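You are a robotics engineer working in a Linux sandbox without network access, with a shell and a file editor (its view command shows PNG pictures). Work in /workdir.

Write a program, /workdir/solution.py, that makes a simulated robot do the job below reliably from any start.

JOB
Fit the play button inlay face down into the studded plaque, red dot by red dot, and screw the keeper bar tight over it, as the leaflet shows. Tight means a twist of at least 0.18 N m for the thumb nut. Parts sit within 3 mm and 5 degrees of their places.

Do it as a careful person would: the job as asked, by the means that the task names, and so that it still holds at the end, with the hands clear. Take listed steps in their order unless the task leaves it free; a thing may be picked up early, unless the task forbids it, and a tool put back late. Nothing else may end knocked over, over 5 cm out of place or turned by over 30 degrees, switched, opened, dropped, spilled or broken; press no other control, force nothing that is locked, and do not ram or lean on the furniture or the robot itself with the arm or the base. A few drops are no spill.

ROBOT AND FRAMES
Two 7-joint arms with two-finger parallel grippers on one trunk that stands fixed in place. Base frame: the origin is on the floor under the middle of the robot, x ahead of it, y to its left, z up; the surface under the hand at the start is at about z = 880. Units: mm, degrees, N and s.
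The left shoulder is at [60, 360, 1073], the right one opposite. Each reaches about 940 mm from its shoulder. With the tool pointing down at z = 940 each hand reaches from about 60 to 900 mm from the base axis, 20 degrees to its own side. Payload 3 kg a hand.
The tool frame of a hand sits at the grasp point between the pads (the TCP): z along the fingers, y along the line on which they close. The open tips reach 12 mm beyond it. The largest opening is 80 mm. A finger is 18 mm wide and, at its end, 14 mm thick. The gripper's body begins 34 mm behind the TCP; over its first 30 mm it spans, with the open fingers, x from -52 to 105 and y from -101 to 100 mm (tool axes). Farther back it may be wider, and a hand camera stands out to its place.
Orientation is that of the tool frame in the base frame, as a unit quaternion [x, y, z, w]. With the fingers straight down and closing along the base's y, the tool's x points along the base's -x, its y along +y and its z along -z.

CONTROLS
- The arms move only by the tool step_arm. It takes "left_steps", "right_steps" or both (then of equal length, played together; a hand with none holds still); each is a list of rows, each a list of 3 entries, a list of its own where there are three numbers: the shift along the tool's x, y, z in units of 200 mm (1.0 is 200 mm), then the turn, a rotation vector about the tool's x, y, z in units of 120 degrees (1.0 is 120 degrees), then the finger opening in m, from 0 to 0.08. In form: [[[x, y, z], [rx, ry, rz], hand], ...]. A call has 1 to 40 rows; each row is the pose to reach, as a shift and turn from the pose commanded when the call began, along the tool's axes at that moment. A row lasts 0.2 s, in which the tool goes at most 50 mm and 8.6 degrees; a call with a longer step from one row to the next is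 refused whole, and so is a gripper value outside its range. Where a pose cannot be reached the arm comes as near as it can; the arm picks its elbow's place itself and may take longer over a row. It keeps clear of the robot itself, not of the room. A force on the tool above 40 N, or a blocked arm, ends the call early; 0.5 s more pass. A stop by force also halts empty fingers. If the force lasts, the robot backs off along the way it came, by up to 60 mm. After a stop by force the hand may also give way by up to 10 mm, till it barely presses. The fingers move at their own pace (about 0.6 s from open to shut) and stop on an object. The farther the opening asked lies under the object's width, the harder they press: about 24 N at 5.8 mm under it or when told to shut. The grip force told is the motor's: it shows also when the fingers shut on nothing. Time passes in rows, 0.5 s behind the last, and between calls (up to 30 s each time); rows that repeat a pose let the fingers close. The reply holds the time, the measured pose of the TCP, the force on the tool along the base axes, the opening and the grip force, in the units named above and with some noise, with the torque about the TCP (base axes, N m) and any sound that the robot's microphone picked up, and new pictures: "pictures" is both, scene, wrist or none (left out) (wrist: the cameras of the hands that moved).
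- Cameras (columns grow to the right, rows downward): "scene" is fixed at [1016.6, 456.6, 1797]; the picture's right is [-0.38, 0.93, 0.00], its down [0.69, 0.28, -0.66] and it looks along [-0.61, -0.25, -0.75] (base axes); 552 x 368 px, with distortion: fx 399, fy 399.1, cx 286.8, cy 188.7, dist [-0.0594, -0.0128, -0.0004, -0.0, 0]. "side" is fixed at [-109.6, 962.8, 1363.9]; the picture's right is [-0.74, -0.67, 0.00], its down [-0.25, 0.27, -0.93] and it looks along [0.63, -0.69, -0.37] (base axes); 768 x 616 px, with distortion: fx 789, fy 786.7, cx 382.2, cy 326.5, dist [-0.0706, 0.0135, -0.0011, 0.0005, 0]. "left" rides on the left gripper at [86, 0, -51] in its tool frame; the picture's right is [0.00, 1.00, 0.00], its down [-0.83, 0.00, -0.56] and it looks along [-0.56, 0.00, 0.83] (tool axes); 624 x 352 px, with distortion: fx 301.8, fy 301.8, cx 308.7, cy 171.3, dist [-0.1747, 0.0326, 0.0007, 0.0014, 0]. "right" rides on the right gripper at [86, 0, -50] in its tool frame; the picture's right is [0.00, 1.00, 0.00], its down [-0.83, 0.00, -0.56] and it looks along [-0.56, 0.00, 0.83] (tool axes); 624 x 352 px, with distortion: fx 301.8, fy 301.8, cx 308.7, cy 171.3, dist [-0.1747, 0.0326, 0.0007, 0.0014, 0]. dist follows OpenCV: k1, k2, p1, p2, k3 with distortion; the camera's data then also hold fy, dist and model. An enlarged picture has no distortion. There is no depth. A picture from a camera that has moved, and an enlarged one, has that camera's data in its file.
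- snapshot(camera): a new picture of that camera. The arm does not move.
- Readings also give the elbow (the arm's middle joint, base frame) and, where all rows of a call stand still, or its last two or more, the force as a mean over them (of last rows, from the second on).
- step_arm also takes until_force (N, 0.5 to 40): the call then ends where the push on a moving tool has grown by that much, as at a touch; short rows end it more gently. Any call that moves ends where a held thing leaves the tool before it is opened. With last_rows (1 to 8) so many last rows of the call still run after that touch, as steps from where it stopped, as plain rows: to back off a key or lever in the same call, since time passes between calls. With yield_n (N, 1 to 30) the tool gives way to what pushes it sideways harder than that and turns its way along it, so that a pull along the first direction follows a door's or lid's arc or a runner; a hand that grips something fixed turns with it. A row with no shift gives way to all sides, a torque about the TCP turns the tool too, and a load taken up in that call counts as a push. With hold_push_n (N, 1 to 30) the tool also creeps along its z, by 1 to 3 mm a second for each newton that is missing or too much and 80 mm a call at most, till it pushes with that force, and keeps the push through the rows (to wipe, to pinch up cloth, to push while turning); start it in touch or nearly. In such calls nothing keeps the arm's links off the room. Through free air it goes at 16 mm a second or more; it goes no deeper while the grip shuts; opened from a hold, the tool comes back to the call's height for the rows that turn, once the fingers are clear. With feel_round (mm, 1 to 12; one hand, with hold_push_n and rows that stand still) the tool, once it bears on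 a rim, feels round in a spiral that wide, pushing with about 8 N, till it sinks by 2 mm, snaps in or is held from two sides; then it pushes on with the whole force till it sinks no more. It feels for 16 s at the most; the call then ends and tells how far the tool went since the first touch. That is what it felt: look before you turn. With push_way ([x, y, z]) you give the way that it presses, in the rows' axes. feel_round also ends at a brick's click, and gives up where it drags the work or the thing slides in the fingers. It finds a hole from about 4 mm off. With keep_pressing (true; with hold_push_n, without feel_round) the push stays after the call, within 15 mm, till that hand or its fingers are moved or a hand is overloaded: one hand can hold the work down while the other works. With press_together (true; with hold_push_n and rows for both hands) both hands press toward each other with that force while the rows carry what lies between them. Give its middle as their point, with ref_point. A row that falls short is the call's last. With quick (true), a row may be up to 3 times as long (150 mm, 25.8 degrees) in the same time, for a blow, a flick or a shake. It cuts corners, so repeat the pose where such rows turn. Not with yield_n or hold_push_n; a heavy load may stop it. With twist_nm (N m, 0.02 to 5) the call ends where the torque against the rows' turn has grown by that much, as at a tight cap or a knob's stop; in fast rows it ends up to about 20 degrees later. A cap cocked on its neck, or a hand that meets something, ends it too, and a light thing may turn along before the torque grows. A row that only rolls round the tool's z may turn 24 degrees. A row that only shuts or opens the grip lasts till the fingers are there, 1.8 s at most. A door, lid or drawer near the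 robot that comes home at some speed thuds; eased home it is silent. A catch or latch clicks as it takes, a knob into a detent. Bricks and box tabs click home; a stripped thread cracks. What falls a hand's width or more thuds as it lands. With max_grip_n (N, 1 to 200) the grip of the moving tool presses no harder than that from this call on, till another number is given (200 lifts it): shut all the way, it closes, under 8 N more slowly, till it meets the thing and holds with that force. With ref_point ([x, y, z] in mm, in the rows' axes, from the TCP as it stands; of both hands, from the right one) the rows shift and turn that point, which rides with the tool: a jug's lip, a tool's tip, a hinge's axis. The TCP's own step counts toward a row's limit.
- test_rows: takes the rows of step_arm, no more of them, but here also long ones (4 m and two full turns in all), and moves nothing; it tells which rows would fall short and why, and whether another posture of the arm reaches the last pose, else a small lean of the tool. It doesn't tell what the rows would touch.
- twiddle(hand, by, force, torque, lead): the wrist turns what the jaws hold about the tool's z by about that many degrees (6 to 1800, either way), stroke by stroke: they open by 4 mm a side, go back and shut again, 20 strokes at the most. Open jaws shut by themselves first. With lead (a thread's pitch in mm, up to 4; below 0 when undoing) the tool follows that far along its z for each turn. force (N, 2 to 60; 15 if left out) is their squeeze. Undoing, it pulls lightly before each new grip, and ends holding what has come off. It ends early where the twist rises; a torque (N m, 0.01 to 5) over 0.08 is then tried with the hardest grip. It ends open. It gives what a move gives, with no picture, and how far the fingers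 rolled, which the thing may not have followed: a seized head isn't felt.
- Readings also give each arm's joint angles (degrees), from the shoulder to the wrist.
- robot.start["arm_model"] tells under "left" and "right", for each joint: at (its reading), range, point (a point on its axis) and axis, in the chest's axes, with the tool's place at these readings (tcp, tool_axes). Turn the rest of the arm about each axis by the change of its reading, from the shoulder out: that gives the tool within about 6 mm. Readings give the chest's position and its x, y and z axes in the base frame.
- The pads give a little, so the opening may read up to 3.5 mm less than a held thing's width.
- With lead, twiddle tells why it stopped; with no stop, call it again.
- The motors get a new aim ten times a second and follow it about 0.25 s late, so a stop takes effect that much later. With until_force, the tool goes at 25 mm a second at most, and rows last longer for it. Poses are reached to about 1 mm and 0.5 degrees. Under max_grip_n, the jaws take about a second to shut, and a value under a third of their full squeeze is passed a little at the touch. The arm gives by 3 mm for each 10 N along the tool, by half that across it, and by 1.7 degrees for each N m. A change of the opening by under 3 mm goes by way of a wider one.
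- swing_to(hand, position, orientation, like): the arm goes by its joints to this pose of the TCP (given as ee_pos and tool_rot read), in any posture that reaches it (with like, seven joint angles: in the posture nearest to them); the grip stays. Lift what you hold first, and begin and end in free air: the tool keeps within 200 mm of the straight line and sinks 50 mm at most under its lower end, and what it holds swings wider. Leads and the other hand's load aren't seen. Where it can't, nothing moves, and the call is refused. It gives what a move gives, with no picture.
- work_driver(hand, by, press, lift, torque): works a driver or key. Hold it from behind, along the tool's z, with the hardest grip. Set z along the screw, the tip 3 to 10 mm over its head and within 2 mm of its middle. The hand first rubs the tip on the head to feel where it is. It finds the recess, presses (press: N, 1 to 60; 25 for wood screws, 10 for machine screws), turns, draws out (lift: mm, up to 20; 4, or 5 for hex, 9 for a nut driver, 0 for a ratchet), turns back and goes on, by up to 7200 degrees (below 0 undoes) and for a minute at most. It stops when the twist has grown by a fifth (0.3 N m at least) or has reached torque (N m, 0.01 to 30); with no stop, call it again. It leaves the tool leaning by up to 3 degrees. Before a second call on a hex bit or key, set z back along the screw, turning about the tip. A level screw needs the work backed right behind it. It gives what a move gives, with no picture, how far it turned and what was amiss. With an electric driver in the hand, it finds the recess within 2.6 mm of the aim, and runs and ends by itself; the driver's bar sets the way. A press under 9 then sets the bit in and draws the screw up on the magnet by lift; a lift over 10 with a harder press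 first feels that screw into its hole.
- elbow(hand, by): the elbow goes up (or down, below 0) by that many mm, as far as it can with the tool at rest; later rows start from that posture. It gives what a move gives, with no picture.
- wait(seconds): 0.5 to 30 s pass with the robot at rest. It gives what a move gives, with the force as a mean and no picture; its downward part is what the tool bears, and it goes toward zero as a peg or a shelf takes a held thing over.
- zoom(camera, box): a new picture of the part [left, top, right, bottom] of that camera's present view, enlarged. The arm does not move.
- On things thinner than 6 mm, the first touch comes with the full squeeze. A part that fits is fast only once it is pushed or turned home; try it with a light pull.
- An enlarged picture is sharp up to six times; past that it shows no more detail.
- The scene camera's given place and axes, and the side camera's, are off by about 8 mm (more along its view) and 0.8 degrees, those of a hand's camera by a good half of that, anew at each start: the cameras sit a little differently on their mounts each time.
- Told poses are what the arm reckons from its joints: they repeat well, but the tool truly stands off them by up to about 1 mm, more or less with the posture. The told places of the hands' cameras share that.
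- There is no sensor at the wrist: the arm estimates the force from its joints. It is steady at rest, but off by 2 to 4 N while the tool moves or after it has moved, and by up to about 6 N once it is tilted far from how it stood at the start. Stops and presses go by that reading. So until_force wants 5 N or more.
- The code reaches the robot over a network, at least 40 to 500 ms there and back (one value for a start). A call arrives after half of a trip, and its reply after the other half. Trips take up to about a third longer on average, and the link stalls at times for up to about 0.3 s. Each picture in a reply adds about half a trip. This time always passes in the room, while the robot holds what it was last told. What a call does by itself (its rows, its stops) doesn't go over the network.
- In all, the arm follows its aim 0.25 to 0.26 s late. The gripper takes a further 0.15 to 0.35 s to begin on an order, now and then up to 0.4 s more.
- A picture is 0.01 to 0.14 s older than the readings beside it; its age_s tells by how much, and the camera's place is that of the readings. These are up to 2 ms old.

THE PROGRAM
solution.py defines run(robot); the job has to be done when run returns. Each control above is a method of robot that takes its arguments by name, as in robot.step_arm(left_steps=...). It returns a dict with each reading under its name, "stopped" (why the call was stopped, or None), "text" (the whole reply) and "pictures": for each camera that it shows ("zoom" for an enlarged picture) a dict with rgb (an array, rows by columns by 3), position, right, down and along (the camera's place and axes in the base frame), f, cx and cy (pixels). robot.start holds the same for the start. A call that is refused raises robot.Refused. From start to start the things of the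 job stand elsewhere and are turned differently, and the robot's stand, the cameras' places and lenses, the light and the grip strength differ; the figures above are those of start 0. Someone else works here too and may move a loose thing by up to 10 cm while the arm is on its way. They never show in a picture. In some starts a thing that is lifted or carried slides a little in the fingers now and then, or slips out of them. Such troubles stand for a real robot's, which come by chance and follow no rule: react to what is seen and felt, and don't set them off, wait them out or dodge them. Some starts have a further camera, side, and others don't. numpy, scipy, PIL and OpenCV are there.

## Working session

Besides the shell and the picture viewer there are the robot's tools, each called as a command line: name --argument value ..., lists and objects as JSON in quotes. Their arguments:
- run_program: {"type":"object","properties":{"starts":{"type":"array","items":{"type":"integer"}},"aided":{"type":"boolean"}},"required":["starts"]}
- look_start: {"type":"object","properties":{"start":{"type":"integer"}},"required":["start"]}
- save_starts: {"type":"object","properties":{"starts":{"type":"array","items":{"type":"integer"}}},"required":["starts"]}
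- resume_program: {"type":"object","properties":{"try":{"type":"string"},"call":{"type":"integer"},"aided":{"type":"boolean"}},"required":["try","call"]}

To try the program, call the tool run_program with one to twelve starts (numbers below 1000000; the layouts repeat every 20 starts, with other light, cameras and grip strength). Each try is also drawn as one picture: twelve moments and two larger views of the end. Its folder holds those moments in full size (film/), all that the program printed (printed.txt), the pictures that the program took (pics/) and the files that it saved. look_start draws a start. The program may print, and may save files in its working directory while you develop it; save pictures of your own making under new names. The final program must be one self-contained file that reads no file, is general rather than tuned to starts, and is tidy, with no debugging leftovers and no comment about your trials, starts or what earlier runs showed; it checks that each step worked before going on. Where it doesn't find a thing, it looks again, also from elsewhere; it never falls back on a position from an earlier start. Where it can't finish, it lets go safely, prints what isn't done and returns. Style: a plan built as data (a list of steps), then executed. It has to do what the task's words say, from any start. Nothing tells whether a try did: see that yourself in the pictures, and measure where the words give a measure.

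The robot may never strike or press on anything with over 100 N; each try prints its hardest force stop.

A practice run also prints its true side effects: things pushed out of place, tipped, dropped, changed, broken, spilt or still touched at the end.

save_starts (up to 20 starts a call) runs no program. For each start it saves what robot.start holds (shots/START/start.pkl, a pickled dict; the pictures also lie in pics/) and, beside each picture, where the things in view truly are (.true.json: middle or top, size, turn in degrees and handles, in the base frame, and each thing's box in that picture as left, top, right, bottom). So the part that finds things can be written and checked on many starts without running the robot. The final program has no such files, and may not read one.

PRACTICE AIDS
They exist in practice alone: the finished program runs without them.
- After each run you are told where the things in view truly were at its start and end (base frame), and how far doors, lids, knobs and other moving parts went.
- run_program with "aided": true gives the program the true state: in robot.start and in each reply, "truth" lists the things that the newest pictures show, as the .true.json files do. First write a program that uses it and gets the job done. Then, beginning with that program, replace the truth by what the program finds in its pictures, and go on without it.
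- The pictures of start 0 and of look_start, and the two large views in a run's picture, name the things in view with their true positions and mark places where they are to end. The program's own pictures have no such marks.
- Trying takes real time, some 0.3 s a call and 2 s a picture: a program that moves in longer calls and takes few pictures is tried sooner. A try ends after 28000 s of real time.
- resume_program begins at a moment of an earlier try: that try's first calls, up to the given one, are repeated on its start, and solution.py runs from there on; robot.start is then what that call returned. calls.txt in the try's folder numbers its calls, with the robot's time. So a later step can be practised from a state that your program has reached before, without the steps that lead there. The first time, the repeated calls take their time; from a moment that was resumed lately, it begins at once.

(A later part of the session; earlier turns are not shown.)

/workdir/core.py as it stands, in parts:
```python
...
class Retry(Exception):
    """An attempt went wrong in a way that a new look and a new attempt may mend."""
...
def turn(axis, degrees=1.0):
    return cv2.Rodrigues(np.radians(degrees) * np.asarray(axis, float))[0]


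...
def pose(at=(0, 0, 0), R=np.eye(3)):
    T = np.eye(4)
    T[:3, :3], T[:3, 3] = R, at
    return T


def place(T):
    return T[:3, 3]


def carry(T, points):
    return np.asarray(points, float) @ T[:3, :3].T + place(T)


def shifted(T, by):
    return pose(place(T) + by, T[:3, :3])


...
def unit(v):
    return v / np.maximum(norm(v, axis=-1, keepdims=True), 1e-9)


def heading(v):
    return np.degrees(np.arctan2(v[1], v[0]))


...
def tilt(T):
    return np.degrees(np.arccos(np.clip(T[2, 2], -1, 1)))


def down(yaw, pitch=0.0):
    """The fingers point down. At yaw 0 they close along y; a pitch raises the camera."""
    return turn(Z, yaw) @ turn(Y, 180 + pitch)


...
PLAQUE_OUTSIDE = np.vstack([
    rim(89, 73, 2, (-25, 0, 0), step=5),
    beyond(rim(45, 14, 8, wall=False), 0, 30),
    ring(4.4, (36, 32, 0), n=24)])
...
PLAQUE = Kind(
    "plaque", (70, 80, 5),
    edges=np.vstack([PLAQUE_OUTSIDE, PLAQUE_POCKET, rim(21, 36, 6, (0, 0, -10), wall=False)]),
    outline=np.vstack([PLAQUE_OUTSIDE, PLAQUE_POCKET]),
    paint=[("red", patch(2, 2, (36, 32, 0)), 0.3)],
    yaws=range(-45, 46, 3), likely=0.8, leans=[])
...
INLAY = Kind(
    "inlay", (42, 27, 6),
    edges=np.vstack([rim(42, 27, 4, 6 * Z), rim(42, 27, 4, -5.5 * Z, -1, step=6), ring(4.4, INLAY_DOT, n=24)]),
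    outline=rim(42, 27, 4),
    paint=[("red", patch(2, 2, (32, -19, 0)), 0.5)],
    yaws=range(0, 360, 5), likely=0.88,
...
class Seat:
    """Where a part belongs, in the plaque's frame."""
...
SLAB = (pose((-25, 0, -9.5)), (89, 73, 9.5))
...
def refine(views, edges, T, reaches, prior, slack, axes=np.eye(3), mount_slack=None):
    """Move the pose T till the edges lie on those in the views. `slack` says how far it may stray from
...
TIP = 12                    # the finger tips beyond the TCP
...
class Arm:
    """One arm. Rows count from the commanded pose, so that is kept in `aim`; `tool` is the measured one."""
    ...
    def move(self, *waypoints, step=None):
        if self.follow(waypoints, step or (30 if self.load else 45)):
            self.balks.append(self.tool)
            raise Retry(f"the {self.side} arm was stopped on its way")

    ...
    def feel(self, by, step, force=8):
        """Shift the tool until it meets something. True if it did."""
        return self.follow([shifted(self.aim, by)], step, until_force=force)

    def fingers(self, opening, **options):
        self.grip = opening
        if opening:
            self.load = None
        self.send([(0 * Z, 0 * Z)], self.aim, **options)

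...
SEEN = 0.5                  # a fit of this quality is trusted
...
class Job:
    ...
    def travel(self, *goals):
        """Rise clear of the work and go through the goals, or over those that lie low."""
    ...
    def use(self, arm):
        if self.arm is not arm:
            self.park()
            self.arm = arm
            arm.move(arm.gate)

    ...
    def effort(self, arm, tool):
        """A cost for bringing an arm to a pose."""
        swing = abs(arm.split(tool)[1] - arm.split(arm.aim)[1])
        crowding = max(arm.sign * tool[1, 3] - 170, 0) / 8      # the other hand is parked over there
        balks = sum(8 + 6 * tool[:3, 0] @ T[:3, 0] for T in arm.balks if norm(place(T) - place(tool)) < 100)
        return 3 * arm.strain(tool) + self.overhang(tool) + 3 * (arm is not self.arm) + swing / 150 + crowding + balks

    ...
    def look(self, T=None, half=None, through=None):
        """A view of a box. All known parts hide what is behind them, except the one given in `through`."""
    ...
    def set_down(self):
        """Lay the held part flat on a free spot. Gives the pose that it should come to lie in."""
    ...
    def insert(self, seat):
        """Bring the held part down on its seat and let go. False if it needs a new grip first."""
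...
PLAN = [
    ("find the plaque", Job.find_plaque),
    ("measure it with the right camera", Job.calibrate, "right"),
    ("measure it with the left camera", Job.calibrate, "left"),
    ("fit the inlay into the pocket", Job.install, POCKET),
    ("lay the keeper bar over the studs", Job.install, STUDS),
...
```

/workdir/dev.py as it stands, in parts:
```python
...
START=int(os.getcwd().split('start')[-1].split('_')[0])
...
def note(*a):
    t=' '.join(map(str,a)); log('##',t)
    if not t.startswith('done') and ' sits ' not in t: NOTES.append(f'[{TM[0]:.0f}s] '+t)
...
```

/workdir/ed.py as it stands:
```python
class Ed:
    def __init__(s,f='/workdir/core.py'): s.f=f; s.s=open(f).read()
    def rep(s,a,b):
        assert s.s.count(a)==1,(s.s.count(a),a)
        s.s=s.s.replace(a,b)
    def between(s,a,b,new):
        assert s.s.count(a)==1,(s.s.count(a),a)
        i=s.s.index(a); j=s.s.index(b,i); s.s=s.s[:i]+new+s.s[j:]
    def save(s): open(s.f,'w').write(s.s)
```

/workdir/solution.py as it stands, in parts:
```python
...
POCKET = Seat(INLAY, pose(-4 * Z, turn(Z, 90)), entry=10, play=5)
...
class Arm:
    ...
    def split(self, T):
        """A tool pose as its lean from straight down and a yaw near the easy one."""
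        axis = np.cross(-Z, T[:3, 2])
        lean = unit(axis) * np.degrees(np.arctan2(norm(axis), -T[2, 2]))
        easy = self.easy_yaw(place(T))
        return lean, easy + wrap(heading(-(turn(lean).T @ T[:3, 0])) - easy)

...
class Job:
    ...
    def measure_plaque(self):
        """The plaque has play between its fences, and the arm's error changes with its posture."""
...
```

```bash
cd /workdir; cat > e2.py <<'E'
from ed import Ed
e=Ed()
e.rep('''        self.tight = set()      # the seats whose nuts have borne the full twist
''','''        self.tight = set()      # the seats whose nuts have borne the full twist
        self.perched = None     # the plaque's pose, if it has caught on a fence
''')
e.rep('''        view = self.look(self.plaque, PLAQUE.half)
        fit = refine([view], PLAQUE_OUTSIDE if self.seated else PLAQUE.edges, self.plaque, (4, 3, 2, 1.5, 1, 1),
                     self.plaque, (1.5, 1.5, 0.5, 0.02, 0.02, 1))
        if fit.quality < SEEN:
            raise Retry("the plaque is not seen where it was")
        self.arm.plaque = fit.pose
''','''        T, edges = self.plaque, PLAQUE_OUTSIDE if self.seated else PLAQUE.edges
        views = [self.look(T, PLAQUE.half)]
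        flat = refine(views, edges, T, (4, 3, 2, 1.5, 1, 1), T, (1.5, 1.5, 0.5, 0.02, 0.02, 1))
        free = refine(views, edges, T, (8, 8, 6, 6, 4, 4, 3, 2, 1.5, 1, 1), T, (6, 6, 6, 3, 3, 3))
        if tilt(free.pose) > 2 and free.quality > max(flat.quality + 0.15, SEEN):
            self.perched = free.pose
            raise Retry("the plaque has caught on a fence")
        if flat.quality < SEEN:
            raise Retry("the plaque is not seen where it was")
        self.arm.plaque = flat.pose
''')
e.rep('''    def drag(self, kind, T):
        """Slide a part into the open, under the shut finger tips. Gives the pose that it should come to lie in."""
''','''    def slide(self, kind, point, yaw, way):
        """Set the shut finger tips on a thing, over this point inside it, and draw it along."""
        tools = [pose(point + TIP * Z, down(yaw + spin)) for spin in (90, -90)]
        arm, tool = min(product(self.arms.values(), tools), key=lambda option: self.effort(*option))
        self.use(arm)
        arm.grip = 0
        self.travel(tool)
        if not arm.feel(place(tool) - place(arm.aim), 3, force=6):
            raise Retry(f"the {kind.name} is not felt where it was")
        pressed = shifted(arm.aim, -2.5 * Z)        # the arm's give makes about 8 N of that
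        arm.move(pressed, shifted(pressed, 1.4 * way), step=2.5)        # the tips outrun the thing
        self.travel(arm.aim)

    def reseat(self):
        """Slide the plaque back down between its fences."""
        T, self.perched = self.perched, None
        way = place(self.plaque @ SLAB[0]) - place(T @ SLAB[0]) + 40 * T[:3, 2]
        self.slide(PLAQUE, carry(T, (-45, 40, -5)), heading(T[:3, 0]), 5 * unit(way * (1, 1, 0)))

    def drag(self, kind, T):
        """Slide a part into the open. Gives the pose that it should come to lie in."""
''')
e.rep('''        tools = [pose(place(T) + TIP * Z, down(heading(T[:3, 0]) + yaw)) for yaw in (90, -90)]
        arm, tool = min(product(self.arms.values(), tools), key=lambda option: self.effort(*option))
        self.use(arm)
        arm.grip = 0
        self.travel(tool)
        if not arm.feel(place(tool) - place(arm.aim), 3, force=6):
            raise Retry(f"the {kind.name} is not felt where it was")
        pressed = shifted(arm.aim, -2.5 * Z)        # the arm's give makes about 8 N of that
        arm.move(pressed, shifted(pressed, 1.4 * way), step=2.5)        # the tips outrun the part
        self.travel(arm.aim)
        return shifted(flat, way)
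''','''        self.slide(kind, place(T), heading(T[:3, 0]), way)
        return shifted(flat, way)
''')
e.rep('''                arm.fingers(2 * kind.half[1] + seat.play)
                self.travel(arm.aim)
                return True
''','''                arm.release(2 * kind.half[1] + seat.play)
                self.travel(arm.aim)
                return True
''')
e.rep('''    def take(self, kind, width, force=200):''','''    def release(self, opening):
        """Open the fingers and draw them out slowly. They may swing wider for a moment, and pressed
        against the walls of the pocket's notches they would take the plaque up with them."""
        self.fingers(opening)
        self.move(shifted(self.aim, 9 * Z), step=0.75)

    def take(self, kind, width, force=200):''')
e.rep('''            with suppress(Retry):
                return self.set_down()
        with suppress(Retry):
            if arm.grip == 0:
                arm.fingers(min(arm.opening + 10, 80))
            self.travel(arm.aim)
        return hint
''','''            with suppress(Retry):
                hint = self.set_down()
        with suppress(Retry):
            if arm.grip == 0:
                arm.release(min(arm.opening + 5, 80))
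            self.travel(arm.aim)
            if self.perched is not None:
                self.reseat()
        return hint
''')
e.rep('''POCKET = Seat(INLAY, pose(-4 * Z, turn(Z, 90)), entry=10, play=5)''','''POCKET = Seat(INLAY, pose(-4 * Z, turn(Z, 90)), entry=10, play=4.5)''')
e.save()
E
python3 e2.py; python3 -c "import core"; grep -n "arm.grip\b" core.py
```

```text
943:        arm.grip = width + play
988:        arm.grip = 80
1002:        arm.grip = 0
1181:            if arm.grip == 0:
1195:        self.arm.grip = 2 * NUT.half[1] + seat.play
1289:        self.arm.grip = 80
```

```bash
cd /workdir; cat > probe4.py <<'E'
import sys,json; sys.path.insert(0,'/workdir')
import dev, numpy as np
from dev import core, START
from core import *
WAY={256:(3,0),261:(-3,0),262:(0,3),263:(0,-3),264:(3,3)}
_release=core.Arm.release; todo=[WAY[START]] if START in WAY else []
def release(self,opening):
    if todo and opening>50:
        x,y=todo.pop(); self.fingers(68); self.move(shifted(self.aim,12*Z),step=3); self.move(shifted(self.aim,(x,y,0)),step=3)
        self.move(shifted(self.aim,-1.5*Z),step=3); dev.note('PERCHED',x,y)
    _release(self,opening)
core.Arm.release=release
if START in WAY: core.PLAN[:]=core.PLAN[:5]
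else: core.PLAN[:]=core.PLAN[:8]
run=dev.run
E
echo "import sys; sys.path.insert(0,'/workdir')
from probe4 import run" > solution.py
```

```text
(no output)
```

run_program --starts '[256,261,262,263,264,229]' --aided true

```text
start 256: the program ran to its end; ended at 294 s after 152 calls; force stops 0; side effects: none; picture: runs/036_start256/film.png
truly, at the start (base frame, mm): play button inlay middle [605.0, 95.0, 908.0], turned -90.0 degrees; keeper bar middle [637.0, -274.0, 899.0], turned -170.0 degrees; thumb nut middle [503.0, -305.0, 901.0], turned -136.0 degrees; thumb nut middle [624.0, -350.0, 890.0], turned 140.0 degrees; paint pyramid middle [676.0, -530.0, 903.0], turned -91.0 degrees; painted plaque middle [739.0, -573.0, 936.0], turned -90.0 degrees; paint pyramid middle [693.0, -635.0, 903.0], turned -79.0 degrees; paint pyramid middle [798.0, -520.0, 903.0], turned -52.0 degrees; studded plaque middle [605.0, -80.0, 918.0], turned -90.0 degrees; button kit board middle [605.0, -80.0, 892.0], turned -90.0 degrees; paint pyramid middle [817.0, -634.0, 903.0], turned -82.0 degrees
truly, at the end (base frame, mm): play button inlay middle [632.0, -79.0, 910.0], turned -90.0 degrees; keeper bar middle [632.0, -80.0, 920.0], turned -90.0 degrees; thumb nut middle [503.0, -305.0, 901.0], turned -136.0 degrees; thumb nut middle [624.0, -350.0, 890.0], turned 140.0 degrees; play button leaflet middle [620.0, 441.0, 1013.0], turned -86.0 degrees; paint pyramid middle [676.0, -530.0, 903.0], turned -91.0 degrees; painted plaque middle [739.0, -573.0, 936.0], turned -90.0 degrees
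truly, parts that move: glue gun switch slides from 0 (shut) to 8 (open) mm: 0 at the start, 0 to 0 on the way, 0 at the end; glue gun trigger slides from 0 (shut) to 10 (open) mm: -0 at the start, -0 to -0 on the way, -0 at the end
[112s] PERCHED 3 0; [119s] inlay does not sit right; [180s] plaque has caught on a fence
twists [] t 294.1 cpu 73

start 261: the program ran to its end; ended at 486 s after 240 calls; force stops 0; side effects: none; picture: runs/036_start261/film.png
truly, at the start (base frame, mm): play button inlay middle [505.0, 195.0, 908.0], turned -90.0 degrees; keeper bar middle [379.0, -141.0, 890.0], turned 89.0 degrees; thumb nut middle [625.0, -231.0, 890.0], turned 174.0 degrees; thumb nut middle [498.0, -167.0, 901.0], turned -173.0 degrees; paint pyramid middle [576.0, -430.0, 903.0], turned -91.0 degrees; mixing cup middle [675.0, 115.0, 908.0], turned -90.0 degrees; painted plaque middle [639.0, -473.0, 936.0], turned -90.0 degrees; glue gun switch middle [843.0, 165.0, 1001.0], slid to 0.0 (shut 0.0, open 8.0); studded plaque middle [505.0, 20.0, 918.0], turned -90.0 degrees; lid middle [850.0, 285.0, 1008.0], turned -80.0 degrees; button kit board middle [505.0, 20.0, 892.0], turned -90.0 degrees; resin mould middle [690.0, 275.0, 888.0], turned -90.0 degrees; paint pyramid middle [593.0, -535.0, 903.0], turned -79.0 degrees; hot glue gun middle [824.0, 165.0, 949.0], turned 180.0 degrees; paint pyramid middle [697.0, -420.0, 903.0], turned -52.0 degrees; glue gun trigger middle [829.0, 165.0, 935.0], slid to -0.0 (shut 0.0, open 10.0)
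truly, at the end (base frame, mm): play button inlay middle [530.0, 19.0, 910.0], turned -90.0 degrees; keeper bar middle [531.0, 19.0, 920.0], turned 90.0 degrees; thumb nut middle [625.0, -231.0, 890.0], turned 174.0 degrees; thumb nut middle [498.0, -167.0, 901.0], turned -173.0 degrees; play button leaflet middle [525.0, 575.0, 1013.0], turned -87.0 degrees; painted plaque middle [639.0, -473.0, 936.0], turned -90.0 degrees; paint pyramid middle [576.0, -430.0, 903.0], turned -91.0 degrees; paint pyramid middle [593.0, -535.0, 903.0], turned -79.0 degrees; paint pyramid middle [697.0, -420.0, 903.0], turned -52.0 degrees; lid middle [685.0, 585.0, 936.0], turned -90.0 degrees; resin mould middle [690.0, 275.0, 888.0], turned -90.0 degrees; paint pyramid middle [717.0, -534.0, 903.0], turned -82.0 degrees; glitter jar middle [685.0, 585.0, 909.0], turned -90.0 degrees
truly, parts that move: glue gun switch slides from 0 (shut) to 8 (open) mm: 0 at the start, 0 to 0 on the way, 0 at the end; glue gun trigger slides from 0 (shut) to 10 (open) mm: -0 at the start, -0 to -0 on the way, -0 at the end
[75s] inlay!; [139s] PERCHED -3 0; [146s] inlay does not sit right
twists [] t 486.1 cpu 131

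start 262: the program ran to its end; ended at 241 s after 91 calls; force stops 0; side effects: none; picture: runs/036_start262/film.png
truly, at the start (base frame, mm): play button inlay middle [555.0, 145.0, 908.0], turned -90.0 degrees; keeper bar middle [644.0, -226.0, 899.0], turned 165.0 degrees; thumb nut middle [473.0, -238.0, 901.0], turned 30.0 degrees; thumb nut middle [490.0, -326.0, 886.0], turned 78.0 degrees; studded plaque middle [555.0, -30.0, 918.0], turned -90.0 degrees; mixing cup middle [725.0, 65.0, 908.0], turned -90.0 degrees; button kit board middle [555.0, -30.0, 892.0], turned -90.0 degrees; resin mould middle [740.0, 225.0, 888.0], turned -90.0 degrees; glue gun switch middle [893.0, 115.0, 1001.0], slid to 0.0 (shut 0.0, open 8.0); paint pyramid middle [626.0, -480.0, 903.0], turned -91.0 degrees; lid middle [900.0, 235.0, 1008.0], turned -80.0 degrees; play button leaflet middle [559.0, 480.0, 1013.0], turned -95.0 degrees; glue gun trigger middle [879.0, 115.0, 935.0], slid to -0.0 (shut 0.0, open 10.0); hot glue gun middle [874.0, 115.0, 949.0], turned 180.0 degrees; painted plaque middle [689.0, -523.0, 936.0], turned -90.0 degrees; resin bottle middle [900.0, 235.0, 946.0], turned -80.0 degrees
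truly, at the end (base frame, mm): play button inlay middle [581.0, -29.0, 915.0], turned -90.0 degrees; keeper bar middle [644.0, -226.0, 899.0], turned 165.0 degrees; thumb nut middle [473.0, -238.0, 901.0], turned 30.0 degrees; thumb nut middle [490.0, -326.0, 886.0], turned 78.0 degrees; play button leaflet middle [559.0, 480.0, 1013.0], turned -95.0 degrees; paint pyramid middle [626.0, -480.0, 903.0], turned -91.0 degrees; painted plaque middle [689.0, -523.0, 936.0], turned -90.0 degrees; paint pyramid middle [643.0, -585.0, 903.0], turned -79.0 degrees; lid middle [735.0, 535.0, 936.0], turned -90.0 degrees; paint pyramid middle [748.0, -470.0, 903.0], turned -52.0 degrees
truly, parts that move: glue gun switch slides from 0 (shut) to 8 (open) mm: 0 at the start, 0 to 0 on the way, 0 at the end; glue gun trigger slides from 0 (shut) to 10 (open) mm: -0 at the start, -0 to -0 on the way, -0 at the end
[94s] PERCHED 0 3; [102s] inlay does not sit right; [232s] Stopped: inlay is not to be seen. Not done: fit inlay into pocket; lay bar over studs
twists [] t 240.9 cpu 78

start 263: the program ran to its end; ended at 212 s after 112 calls; force stops 0; side effects: none; picture: runs/036_start263/film.png
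truly, at the start (base frame, mm): play button inlay middle [505.0, 95.0, 908.0], turned -90.0 degrees; keeper bar middle [552.0, -216.0, 899.0], turned -17.0 degrees; thumb nut middle [402.0, -274.0, 901.0], turned 118.0 degrees; thumb nut middle [524.0, -354.0, 886.0], turned -40.0 degrees; paint pyramid middle [576.0, -530.0, 903.0], turned -91.0 degrees; painted plaque middle [639.0, -573.0, 936.0], turned -90.0 degrees; paint pyramid middle [593.0, -635.0, 903.0], turned -79.0 degrees; glue gun switch middle [843.0, 65.0, 1001.0], slid to 0.0 (shut 0.0, open 8.0); paint pyramid middle [698.0, -520.0, 903.0], turned -52.0 degrees; lid middle [850.0, 185.0, 1008.0], turned -80.0 degrees; mixing cup middle [675.0, 15.0, 908.0], turned -90.0 degrees; hot glue gun middle [824.0, 65.0, 949.0], turned 180.0 degrees; paint pyramid middle [717.0, -634.0, 903.0], turned -82.0 degrees; resin mould middle [690.0, 175.0, 888.0], turned -90.0 degrees; glue gun trigger middle [829.0, 65.0, 935.0], slid to -0.0 (shut 0.0, open 10.0); studded plaque middle [505.0, -80.0, 918.0], turned -90.0 degrees
truly, at the end (base frame, mm): play button inlay middle [532.0, -81.0, 910.0], turned -90.0 degrees; keeper bar middle [530.0, -80.0, 920.0], turned 90.0 degrees; thumb nut middle [402.0, -274.0, 901.0], turned 118.0 degrees; thumb nut middle [524.0, -354.0, 886.0], turned -40.0 degrees; play button leaflet middle [506.0, 417.0, 1013.0], turned -90.0 degrees; lid middle [685.0, 485.0, 936.0], turned -90.0 degrees; paint pyramid middle [576.0, -530.0, 903.0], turned -91.0 degrees; painted plaque middle [639.0, -573.0, 936.0], turned -90.0 degrees; glitter jar middle [685.0, 485.0, 909.0], turned -90.0 degrees; paint pyramid middle [698.0, -520.0, 903.0], turned -52.0 degrees; paint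 pyramid middle [593.0, -635.0, 903.0], turned -79.0 degrees; resin scale tare button middle [679.0, 575.0, 899.0], slid to -0.0 (shut 0.0, open 2.0)
truly, parts that move: glue gun switch slides from 0 (shut) to 8 (open) mm: 0 at the start, 0 to 0 on the way, 0 at the end; glue gun trigger slides from 0 (shut) to 10 (open) mm: -0 at the start, -0 to -0 on the way, -0 at the end; resin scale tare button slides from 0 (shut) to 2 (open) mm: -0 at the start, -0 to -0 on the way, -0 at the end
[92s] PERCHED 0 -3; [99s] inlay does not sit right
twists [] t 212.1 cpu 41

start 264: the program ran to its end; ended at 1219 s after 645 calls; force stops 0; side effects: none; picture: runs/036_start264/film.png
truly, at the start (base frame, mm): play button inlay middle [555.0, 195.0, 908.0], turned -90.0 degrees; keeper bar middle [639.0, -191.0, 899.0], turned -117.0 degrees; thumb nut middle [435.0, -130.0, 890.0], turned -30.0 degrees; thumb nut middle [625.0, 125.0, 901.0], turned 58.0 degrees; studded plaque middle [555.0, 20.0, 918.0], turned -90.0 degrees; button kit board middle [555.0, 20.0, 892.0], turned -90.0 degrees; paint pyramid middle [626.0, -430.0, 903.0], turned -91.0 degrees; resin mould middle [740.0, 275.0, 888.0], turned -90.0 degrees; mixing cup middle [725.0, 115.0, 908.0], turned -90.0 degrees; play button leaflet middle [541.0, 552.0, 1013.0], turned -92.0 degrees; painted plaque middle [689.0, -473.0, 936.0], turned -90.0 degrees; paint pyramid middle [747.0, -420.0, 903.0], turned -52.0 degrees; cork mat middle [800.0, -75.0, 882.0], turned -89.0 degrees; lid middle [900.0, 285.0, 1008.0], turned -80.0 degrees; glue gun switch middle [893.0, 165.0, 1001.0], slid to 0.0 (shut 0.0, open 8.0); paint pyramid middle [643.0, -535.0, 903.0], turned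 -79.0 degrees
truly, at the end (base frame, mm): play button inlay middle [558.0, 196.0, 908.0], turned -90.0 degrees; keeper bar middle [639.0, -191.0, 899.0], turned -117.0 degrees; thumb nut middle [435.0, -130.0, 890.0], turned -30.0 degrees; thumb nut middle [625.0, 125.0, 901.0], turned 58.0 degrees; play button leaflet middle [541.0, 552.0, 1013.0], turned -92.0 degrees; paint pyramid middle [626.0, -430.0, 903.0], turned -91.0 degrees; painted plaque middle [689.0, -473.0, 936.0], turned -90.0 degrees; paint pyramid middle [643.0, -535.0, 903.0], turned -79.0 degrees; paint pyramid middle [747.0, -420.0, 903.0], turned -52.0 degrees; lid middle [735.0, 585.0, 936.0], turned -90.0 degrees
truly, parts that move: glue gun switch slides from 0 (shut) to 8 (open) mm: 0 at the start, 0 to 0 on the way, 0 at the end; glue gun trigger slides from 0 (shut) to 10 (open) mm: -0 at the start, -0 to -0 on the way, -0 at the end
[99s] PERCHED 3 3; [107s] inlay does not sit right; [224s] blocked beside inlay; [328s] blocked beside inlay; [459s] DRAG [16.  0.]; [487s] blocked beside inlay; [559s] plaque is not seen where it was; [596s] plaque has caught on a fence; [640s] plaque is not seen where it was; [675s] plaque is not seen where it was; [711s] plaque is not seen where it was; [746s] plaque is not seen where it was; [781s] plaque is not seen where it was; [816s] plaque is not seen where it was; [851s] plaque is not seen where it was; [886s] plaque is not seen where it was; [921s] plaque is not seen where it was; [956s] plaque is not seen where it was; [991s] plaque is not seen where it was; [1026s] plaque is not seen where it was; [1062s] plaque is not seen where it was; [1096s] plaque is not seen where it was; [1131s] plaque is not seen where it was; [1166s] plaque is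 not seen where it was; [1200s] plaque is not seen where it was; [1212s] Stopped: inlay could not be put in place. Not done: fit inlay into pocket; lay bar over studs
twists [] t 1219.1 cpu 277

start 229: the program ran to its end; ended at 350 s after 197 calls; force stops 0; side effects: none; picture: runs/036_start229/film.png
truly, at the start (base frame, mm): play button inlay middle [505.0, 245.0, 908.0], turned -90.0 degrees; keeper bar middle [505.0, -65.0, 899.0], turned 0.0 degrees; thumb nut middle [496.0, -200.0, 892.0], turned 22.0 degrees; thumb nut middle [428.0, 185.0, 901.0], turned -60.0 degrees; paint pyramid middle [576.0, -380.0, 903.0], turned -91.0 degrees; painted plaque middle [639.0, -423.0, 936.0], turned -90.0 degrees; paint pyramid middle [698.0, -370.0, 903.0], turned -52.0 degrees; paint pyramid middle [593.0, -485.0, 903.0], turned -79.0 degrees; studded plaque middle [505.0, 70.0, 918.0], turned -90.0 degrees; cork mat middle [750.0, -25.0, 882.0], turned -89.0 degrees; button kit board middle [505.0, 70.0, 892.0], turned -90.0 degrees; paint pyramid middle [717.0, -484.0, 903.0], turned -82.0 degrees; play button leaflet middle [497.0, 610.0, 1013.0], turned -89.0 degrees; mixing cup middle [675.0, 165.0, 908.0], turned -90.0 degrees; resin mould middle [690.0, 325.0, 888.0], turned -90.0 degrees
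truly, at the end (base frame, mm): play button inlay middle [531.0, 69.0, 910.0], turned -90.0 degrees; keeper bar middle [531.0, 70.0, 920.0], turned 90.0 degrees; thumb nut middle [531.0, 126.0, 937.0], turned 98.0 degrees; thumb nut middle [531.0, 12.0, 932.0], turned 0.0 degrees; painted plaque middle [639.0, -423.0, 936.0], turned -90.0 degrees; play button leaflet middle [497.0, 610.0, 1013.0], turned -89.0 degrees; paint pyramid middle [576.0, -380.0, 903.0], turned -91.0 degrees; paint pyramid middle [593.0, -485.0, 903.0], turned -79.0 degrees; paint pyramid middle [698.0, -370.0, 903.0], turned -52.0 degrees; resin mould middle [690.0, 325.0, 888.0], turned -90.0 degrees; paint pyramid middle [717.0, -484.0, 903.0], turned -82.0 degrees; lid middle [685.0, 635.0, 936.0], turned -90.0 degrees; lid middle [850.0, 335.0, 1008.0], turned -80.0 degrees
truly, parts that move: glue gun switch slides from 0 (shut) to 8 (open) mm: 0 at the start, 0 to 0 on the way, 0 at the end; glue gun trigger slides from 0 (shut) to 10 (open) mm: -0 at the start, -0 to -0 on the way, -0 at the end
[293s] nut!
twists [] t 350.4 cpu 36
```

```bash
cd /workdir; cp good_029.py solution.py; for s in 256 261 262 263 264; do echo == $s; ./LL runs/036_start$s 0 700 | grep -E "measure_plaque|##|slide|measure_seat" | sed -n 4,24p | cut -c1-150; done; ./LL runs/036_start229 250 350 | grep -E "TRUE|##|inspect>tr|pick>take" | cut -c1-200 | head -30
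```

```text
== 256
   FIT9 c43 insert>measure_plaque plaque [630.4 -78.8 914.2] yaw 0.1 tilt 0.1 q 0.85 s 88
   FIT10 c43 insert>measure_plaque plaque [630.4 -78.8 914.3] yaw 0.1 tilt 0.3 q 0.88 s 93
## PERCHED 3 0
   FIT11 c54 sits>measure_plaque plaque [632.3 -80.1 914.1] yaw -0.4 tilt 0.1 q 0.26 s -13
   FIT12 c54 sits>measure_plaque plaque [633.4 -79.  920.9] yaw 0.0 tilt 3.3 q 0.61 s 95
## the inlay does not sit right; trying again
56 let_go>reseat>slide>tr l 121.7 [588.3, -39.3, 971.7] yaw -90 tl 0 Fz -0.8 op 0.0 20.6 
57 let_go>reseat>slide>feel l 125.5 [588.7, -39.7, 930.5] yaw -90 tl 0 Fz 1.8 op 0.0 20.3 ["ST 16  FORCE
58 let_go>reseat>slide>move l 127.2 [583.4, -39.3, 930.3] yaw -90 tl 1 Fz 3.9 op 0.0 20.4 
59 let_go>reseat>slide>tr l 128.2 [581.5, -39.7, 972.3] yaw -90 tl 0 Fz -1 op 0.0 19.9 
   FIT21 c82 insert>measure_plaque plaque [632.5 -79.4 914.1] yaw -0.1 tilt 0.1 q 0.41 s 18
   FIT22 c82 insert>measure_plaque plaque [632.3 -78.6 920.4] yaw 0.2 tilt 3.2 q 0.83 s 88
## the plaque has caught on a fence; trying again
89 let_go>reseat>slide>tr l 192.0 [587.9, -39.1, 971.4] yaw -90 tl 0 Fz -0.7 op 0.0 20.8 
90 let_go>reseat>slide>feel l 195.8 [587.8, -38.8, 930.7] yaw -90 tl 0 Fz 1 op 0.0 20.8 ["ST 16  FORCE
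91 let_go>reseat>slide>move l 197.4 [580.8, -39.3, 927.8] yaw -90 tl 0 Fz -0.8 op 0.0 19.9 
92 let_go>reseat>slide>tr l 198.4 [581.3, -39.3, 972.1] yaw -90 tl 0 Fz 0.7 op 0.0 20.4 
   FIT28 c109 insert>measure_plaque plaque [630.9 -78.7 914.2] yaw 0.2 tilt 0.1 q 0.86 s 91
   FIT29 c109 insert>measure_plaque plaque [630.9 -78.7 914.2] yaw 0.3 tilt 0.3 q 0.88 s 94
   FIT30 c116 sits>measure_plaque plaque [631.1 -78.4 914.3] yaw 0.0 tilt 0.1 q 0.63 s 100
   FIT31 c116 sits>measure_plaque plaque [631.1 -78.4 914.4] yaw 0.1 tilt 0.3 q 0.64 s 104
== 261
## the inlay left the fingers; trying again
   FIT6 c38 sits>measure_plaque plaque [530.   20.1 913.8] yaw -0.0 tilt 0.0 q 0.83 s 164
   FIT7 c38 sits>measure_plaque plaque [530.   20.1 913.8] yaw -0.0 tilt 0.1 q 0.84 s 164
   FIT8 c39 sits>measure_seat inlay [529.1  20.  907.9] yaw 90.5 tilt 1.6 q 0.48 s 22
   FIT14 c58 insert>measure_plaque plaque [530.3  19.9 913.9] yaw -0.1 tilt 0.0 q 0.86 s 82
   FIT15 c58 insert>measure_plaque plaque [530.2  19.9 914.1] yaw -0.1 tilt 0.1 q 0.88 s 84
## PERCHED -3 0
   FIT16 c69 sits>measure_plaque plaque [527.3  18.8 913.9] yaw -0.1 tilt 0.0 q 0.37 s 21
   FIT17 c69 sits>measure_plaque plaque [526.9  19.8 918. ] yaw 0.1 tilt 3.2 q 0.64 s 102
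## the inlay does not sit right; trying again
71 let_go>reseat>slide>tr l 149.4 [481.9, 59.7, 972] yaw -90 tl 0 Fz -0.8 op 0.0 23.6 
72 let_go>reseat>slide>feel l 153.1 [482.4, 59.4, 933] yaw -90 tl 0 Fz 0.1 op 0.0 24.0 ["ST 15  FORCE
73 let_go>reseat>slide>move l 154.7 [488.5, 59.2, 932.6] yaw -90 tl 0 Fz 4.8 op 0.0 24.4 
74 let_go>reseat>slide>tr l 155.8 [488.8, 60, 972.1] yaw -90 tl 0 Fz -1.1 op 0.0 24.0 
   FIT25 c110 insert>measure_plaque plaque [529.7  18.5 914.1] yaw -0.1 tilt 0.0 q 0.86 s 78
   FIT26 c110 insert>measure_plaque plaque [529.7  18.5 914.1] yaw -0.2 tilt 0.1 q 0.87 s 79
   FIT27 c118 sits>measure_plaque plaque [529.8  18.5 914.3] yaw -0.1 tilt 0.0 q 0.67 s 111
   FIT28 c118 sits>measure_plaque plaque [529.8  18.5 914.3] yaw -0.1 tilt 0.1 q 0.67 s 111
   FIT29 c119 sits>measure_seat inlay [530.3  18.9 909.9] yaw 89.8 tilt 0.7 q 0.71 s 49
## done: fit the inlay into the pocket
   FIT51 c229 insert>measure_plaque plaque [530.3  18.8 914.2] yaw -0.1 tilt 0.0 q 0.92 s 96
== 262
   FIT8 c37 insert>measure_plaque plaque [578.8 -30.3 914.9] yaw -0.2 tilt 0.0 q 0.87 s 85
   FIT9 c37 insert>measure_plaque plaque [578.7 -30.3 915. ] yaw -0.2 tilt 0.1 q 0.88 s 86
## PERCHED 0 3
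   FIT10 c48 sits>measure_plaque plaque [580.3 -30.2 915.1] yaw -1.2 tilt 0.0 q 0.26 s -13
   FIT11 c48 sits>measure_plaque plaque [578.9 -27.6 919.9] yaw -0.0 tilt 4.1 q 0.60 s 89
## the inlay does not sit right; trying again
50 let_go>reseat>slide>tr l 106.1 [534.2, 12.2, 972.6] yaw -90 tl 0 Fz -1.3 op 0.0 17.3 
51 let_go>reseat>slide>feel l 110.2 [534, 12.1, 934] yaw -90 tl 0 Fz -1.1 op 0.0 17.4 ["ST 16  FORCE
52 let_go>reseat>slide>move l 112.0 [534.2, 6.1, 933.5] yaw -90 tl 0 Fz 3.4 op 0.0 17.1 
53 let_go>reseat>slide>tr l 113.3 [534, 5.3, 972.4] yaw -90 tl 0 Fz -1.1 op 0.0 17.4 
## Stopped: the inlay is not to be seen. Not done: fit the inlay into the pocket; lay the keeper bar over the studs
== 263
   FIT8 c37 insert>measure_plaque plaque [530.5 -80.  914.8] yaw 0.1 tilt 0.1 q 0.92 s 85
   FIT9 c37 insert>measure_plaque plaque [530.3 -80.  915. ] yaw 0.1 tilt 0.1 q 0.92 s 86
## PERCHED 0 -3
   FIT10 c48 sits>measure_plaque plaque [531.1 -82.2 915.1] yaw -0.5 tilt 0.1 q 0.31 s 3
   FIT11 c48 sits>measure_plaque plaque [531.2 -81.5 920.1] yaw 0.1 tilt 4.0 q 0.67 s 111
## the inlay does not sit right; trying again
50 let_go>reseat>slide>tr l 101.8 [486, -42.1, 972.2] yaw -90 tl 0 Fz 0 op 0.0 30.4 
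51 let_go>reseat>slide>feel l 105.9 [486.3, -42.3, 929.7] yaw -90 tl 0 Fz 1.4 op 0.0 30.5 ["ST 17  FORCE
52 let_go>reseat>slide>move l 107.5 [485.3, -35.1, 926.7] yaw -90 tl 0 Fz 0.6 op 0.0 30.3 
53 let_go>reseat>slide>tr l 108.7 [485.1, -35.5, 972.5] yaw -90 tl 0 Fz -1.4 op 0.0 29.4 
   FIT17 c70 insert>measure_plaque plaque [531.6 -80.4 914.8] yaw 0.1 tilt 0.1 q 0.92 s 97
   FIT18 c70 insert>measure_plaque plaque [531.6 -80.4 914.8] yaw 0.1 tilt 0.1 q 0.92 s 97
   FIT19 c77 sits>measure_plaque plaque [531.2 -80.4 914.8] yaw -0.0 tilt 0.1 q 0.65 s 106
   FIT20 c77 sits>measure_plaque plaque [531.2 -80.5 914.8] yaw -0.0 tilt 0.1 q 0.65 s 106
   FIT21 c78 sits>measure_seat inlay [531.8 -81.  910.6] yaw 90.0 tilt 0.3 q 0.77 s 56
## done: fit the inlay into the pocket
   FIT27 c101 insert>measure_plaque plaque [530.7 -81.1 914.4] yaw -0.1 tilt 0.0 q 0.93 s 97
   FIT28 c101 insert>measure_plaque plaque [530.8 -81.  914.4] yaw -0.0 tilt 0.2 q 0.94 s 99
   FIT29 c108 sits>measure_plaque plaque [530.2 -81.1 914.3] yaw -0.1 tilt 0.0 q 0.90 s 96
   FIT30 c108 sits>measure_plaque plaque [530.3 -81.1 914.2] yaw -0.0 tilt 0.2 q 0.92 s 98
   FIT31 c109 sits>measure_seat keeper bar [529.8 -80.5 920.7] yaw 89.9 tilt 0.3 q 0.76 s 54
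== 264
   FIT8 c37 insert>measure_plaque plaque [580.2  19.9 913.6] yaw 0.1 tilt 0.0 q 0.85 s 78
   FIT9 c37 insert>measure_plaque plaque [579.9  19.9 913.8] yaw 0.1 tilt 0.4 q 0.88 s 84
## PERCHED 3 3
   FIT10 c48 sits>measure_plaque plaque [580.1  20.2 913.6] yaw -0.3 tilt 0.0 q 0.21 s -26
   FIT11 c48 sits>measure_plaque plaque [583.7  21.9 924.6] yaw -0.1 tilt 4.8 q 0.57 s 80
## the inlay does not sit right; trying again
50 let_go>reseat>slide>tr l 111.0 [539.2, 62.7, 971.2] yaw -90 tl 0 Fz 0.8 op 0.0 22.7 
51 let_go>reseat>slide>feel l 114.8 [540.4, 63.7, 936.2] yaw -90 tl 0 Fz 1.1 op 0.0 23.8 ["ST 15  FORCE
52 let_go>reseat>slide>move l 116.6 [535, 59.3, 932.9] yaw -90 tl 0 Fz 0.8 op 0.0 23.4 
53 let_go>reseat>slide>tr l 117.8 [534.9, 58.8, 971.2] yaw -90 tl 0 Fz 0.4 op 0.0 23.5 
## the fingers met something beside the inlay; trying again
   FIT17 c88 sits>measure_plaque plaque [581.   19.9 914.2] yaw -0.0 tilt 0.0 q 0.21 s -26
   FIT18 c88 sits>measure_plaque plaque [583.1  18.5 923.8] yaw 0.5 tilt 1.6 q 0.49 s 56
## the fingers met something beside the inlay; trying again
   FIT23 c122 sits>measure_plaque plaque [580.3  20.  914. ] yaw -0.0 tilt 0.0 q 0.24 s -17
   FIT24 c122 sits>measure_plaque plaque [583.3  18.9 923.7] yaw 0.3 tilt 1.4 q 0.47 s 50
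155 drag>slide>tr r 451.1 [585.1, 19.8, 971.8] yaw 1 tl 0 Fz 0.1 op 0.0 22.9 
156 drag>slide>feel r 454.9 [585.3, 20.2, 936.3] yaw 1 tl 0 Fz 0.4 op 0.0 22.7 ["ST 15  FORCE
157 drag>slide>move r 457.9 [605.8, 20.6, 937.6] yaw 1 tl 0 Fz 8.2 op 0.0 23.0 
158 drag>slide>tr r 459.1 [607.4, 20.1, 972.2] yaw 1 tl 0 Fz -0.6 op 0.0 23.0 
## DRAG [16.  0.]
   TRUE [('nut', [496, -200, 892], 22, 56), ('nut', [531, 13, 932], 0, 0)]
## done: run the right nut down
150 find>inspect>tr r 277.2 [521.8, -153, 1001.6] yaw 60 tl 16 Fz -0.4 op 34.2 0.0 
152 find>inspect>tr r 279.0 [498.9, -196.5, 1013.6] yaw 60 tl 8 Fz -0.2 op 34.2 0.1 
160 pick>take>fingers r 291.9 [495.9, -204.1, 897.8] yaw 90 tl 0 Fz 0.7 op 25.2 25.0 
## the nut left the fingers; trying again
   TRUE [('nut', [505, -209, 886], 99, 0), ('nut', [531, 13, 932], 0, 0)]
170 find>inspect>tr r 309.6 [532.7, -161.9, 1001.7] yaw 60 tl 16 Fz -0.3 op 4.1 0.1 
172 find>inspect>tr r 311.3 [507.4, -206.5, 1013.8] yaw 60 tl 8 Fz -0.9 op 4.1 0.0 
180 pick>take>fingers r 323.9 [504.6, -210.1, 896] yaw 90 tl 0 Fz 0.2 op 24.9 24.4 
   TRUE [('nut', [504, -210, 962], 99, 0), ('nut', [531, 13, 932], 0, 0)]
   TRUE [('nut', [531, 126, 963], 99, 0), ('nut', [531, 13, 932], 0, 0)]
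   TRUE [('nut', [531, 126, 937], 98, 0), ('nut', [531, 12, 932], 0, 0)]
## done: put a nut on the left stud
```

```bash
cd /workdir; cat > e2.py <<'E'
from ed import Ed
e=Ed()
e.rep('''        if tilt(free.pose) > 2 and free.quality > max(flat.quality + 0.15, SEEN):''',
'''        if place(inv(T @ SLAB[0]) @ free.pose @ SLAB[0])[2] > 3 and free.quality > max(flat.quality + 0.15, 0.4):''')
e.rep('''    def slide(self, kind, point, yaw, way):
        """Set the shut finger tips on a thing, over this point inside it, and draw it along."""''',
'''    def slide(self, kind, point, yaw, way, press=8):
        """Press the shut finger tips on a thing, over this point inside it, and draw it along."""''')
e.rep('''        pressed = shifted(arm.aim, -2.5 * Z)        # the arm's give makes about 8 N of that
''','''        pressed = shifted(arm.aim, -GIVE * press * Z)
''')
e.rep('''        T, self.perched = self.perched, None
        way = place(self.plaque @ SLAB[0]) - place(T @ SLAB[0]) + 40 * T[:3, 2]
        self.slide(PLAQUE, carry(T, (-45, 40, -5)), heading(T[:3, 0]), 5 * unit(way * (1, 1, 0)))
''','''        for _ in range(4):
            T, self.perched = self.perched, None
            if T is not None:
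                way = (place(self.plaque @ SLAB[0]) - place(T @ SLAB[0]) + 40 * T[:3, 2]) * (1, 1, 0)
                self.slide(PLAQUE, carry(T, (-45, 40, -5)), heading(T[:3, 0]), way, press=15)
                self.hover(POCKET)
                with suppress(Retry):
                    self.measure_plaque()
''')
e.rep('''        arm = self.arm
        self.travel(pose(place(self.plaque @ seat.pose), down(arm.split(arm.aim)[1])))
        try:''','''        self.hover(seat)
        try:''')
e.rep('''    def park(self):''','''    def hover(self, seat):
        self.travel(pose(place(self.plaque @ seat.pose), down(self.arm.split(self.arm.aim)[1])))

    def park(self):''')
e.rep('''            if self.perched is not None:
                self.reseat()
''','''            if self.perched is not None:
                hint = None
                self.reseat()
''')
e.rep('''TIP = 12                    # the finger tips beyond the TCP
''','''TIP = 12                    # the finger tips beyond the TCP
GIVE = 0.3                  # mm that the arm yields along the tool for each newton
''')
e.save()
E
python3 e2.py; python3 -c "import core"; sed -i "s/if START in WAY: core.PLAN\[:\]=core.PLAN\[:5\]/if START in WAY: core.PLAN[:]=core.PLAN[:4]/; s/264:(3,3)}/264:(3,3),265:(-3,-3)}/" probe4.py; echo "import sys; sys.path.insert(0,'/workdir')
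from probe4 import run" > solution.py
```

```text
(no output)
```

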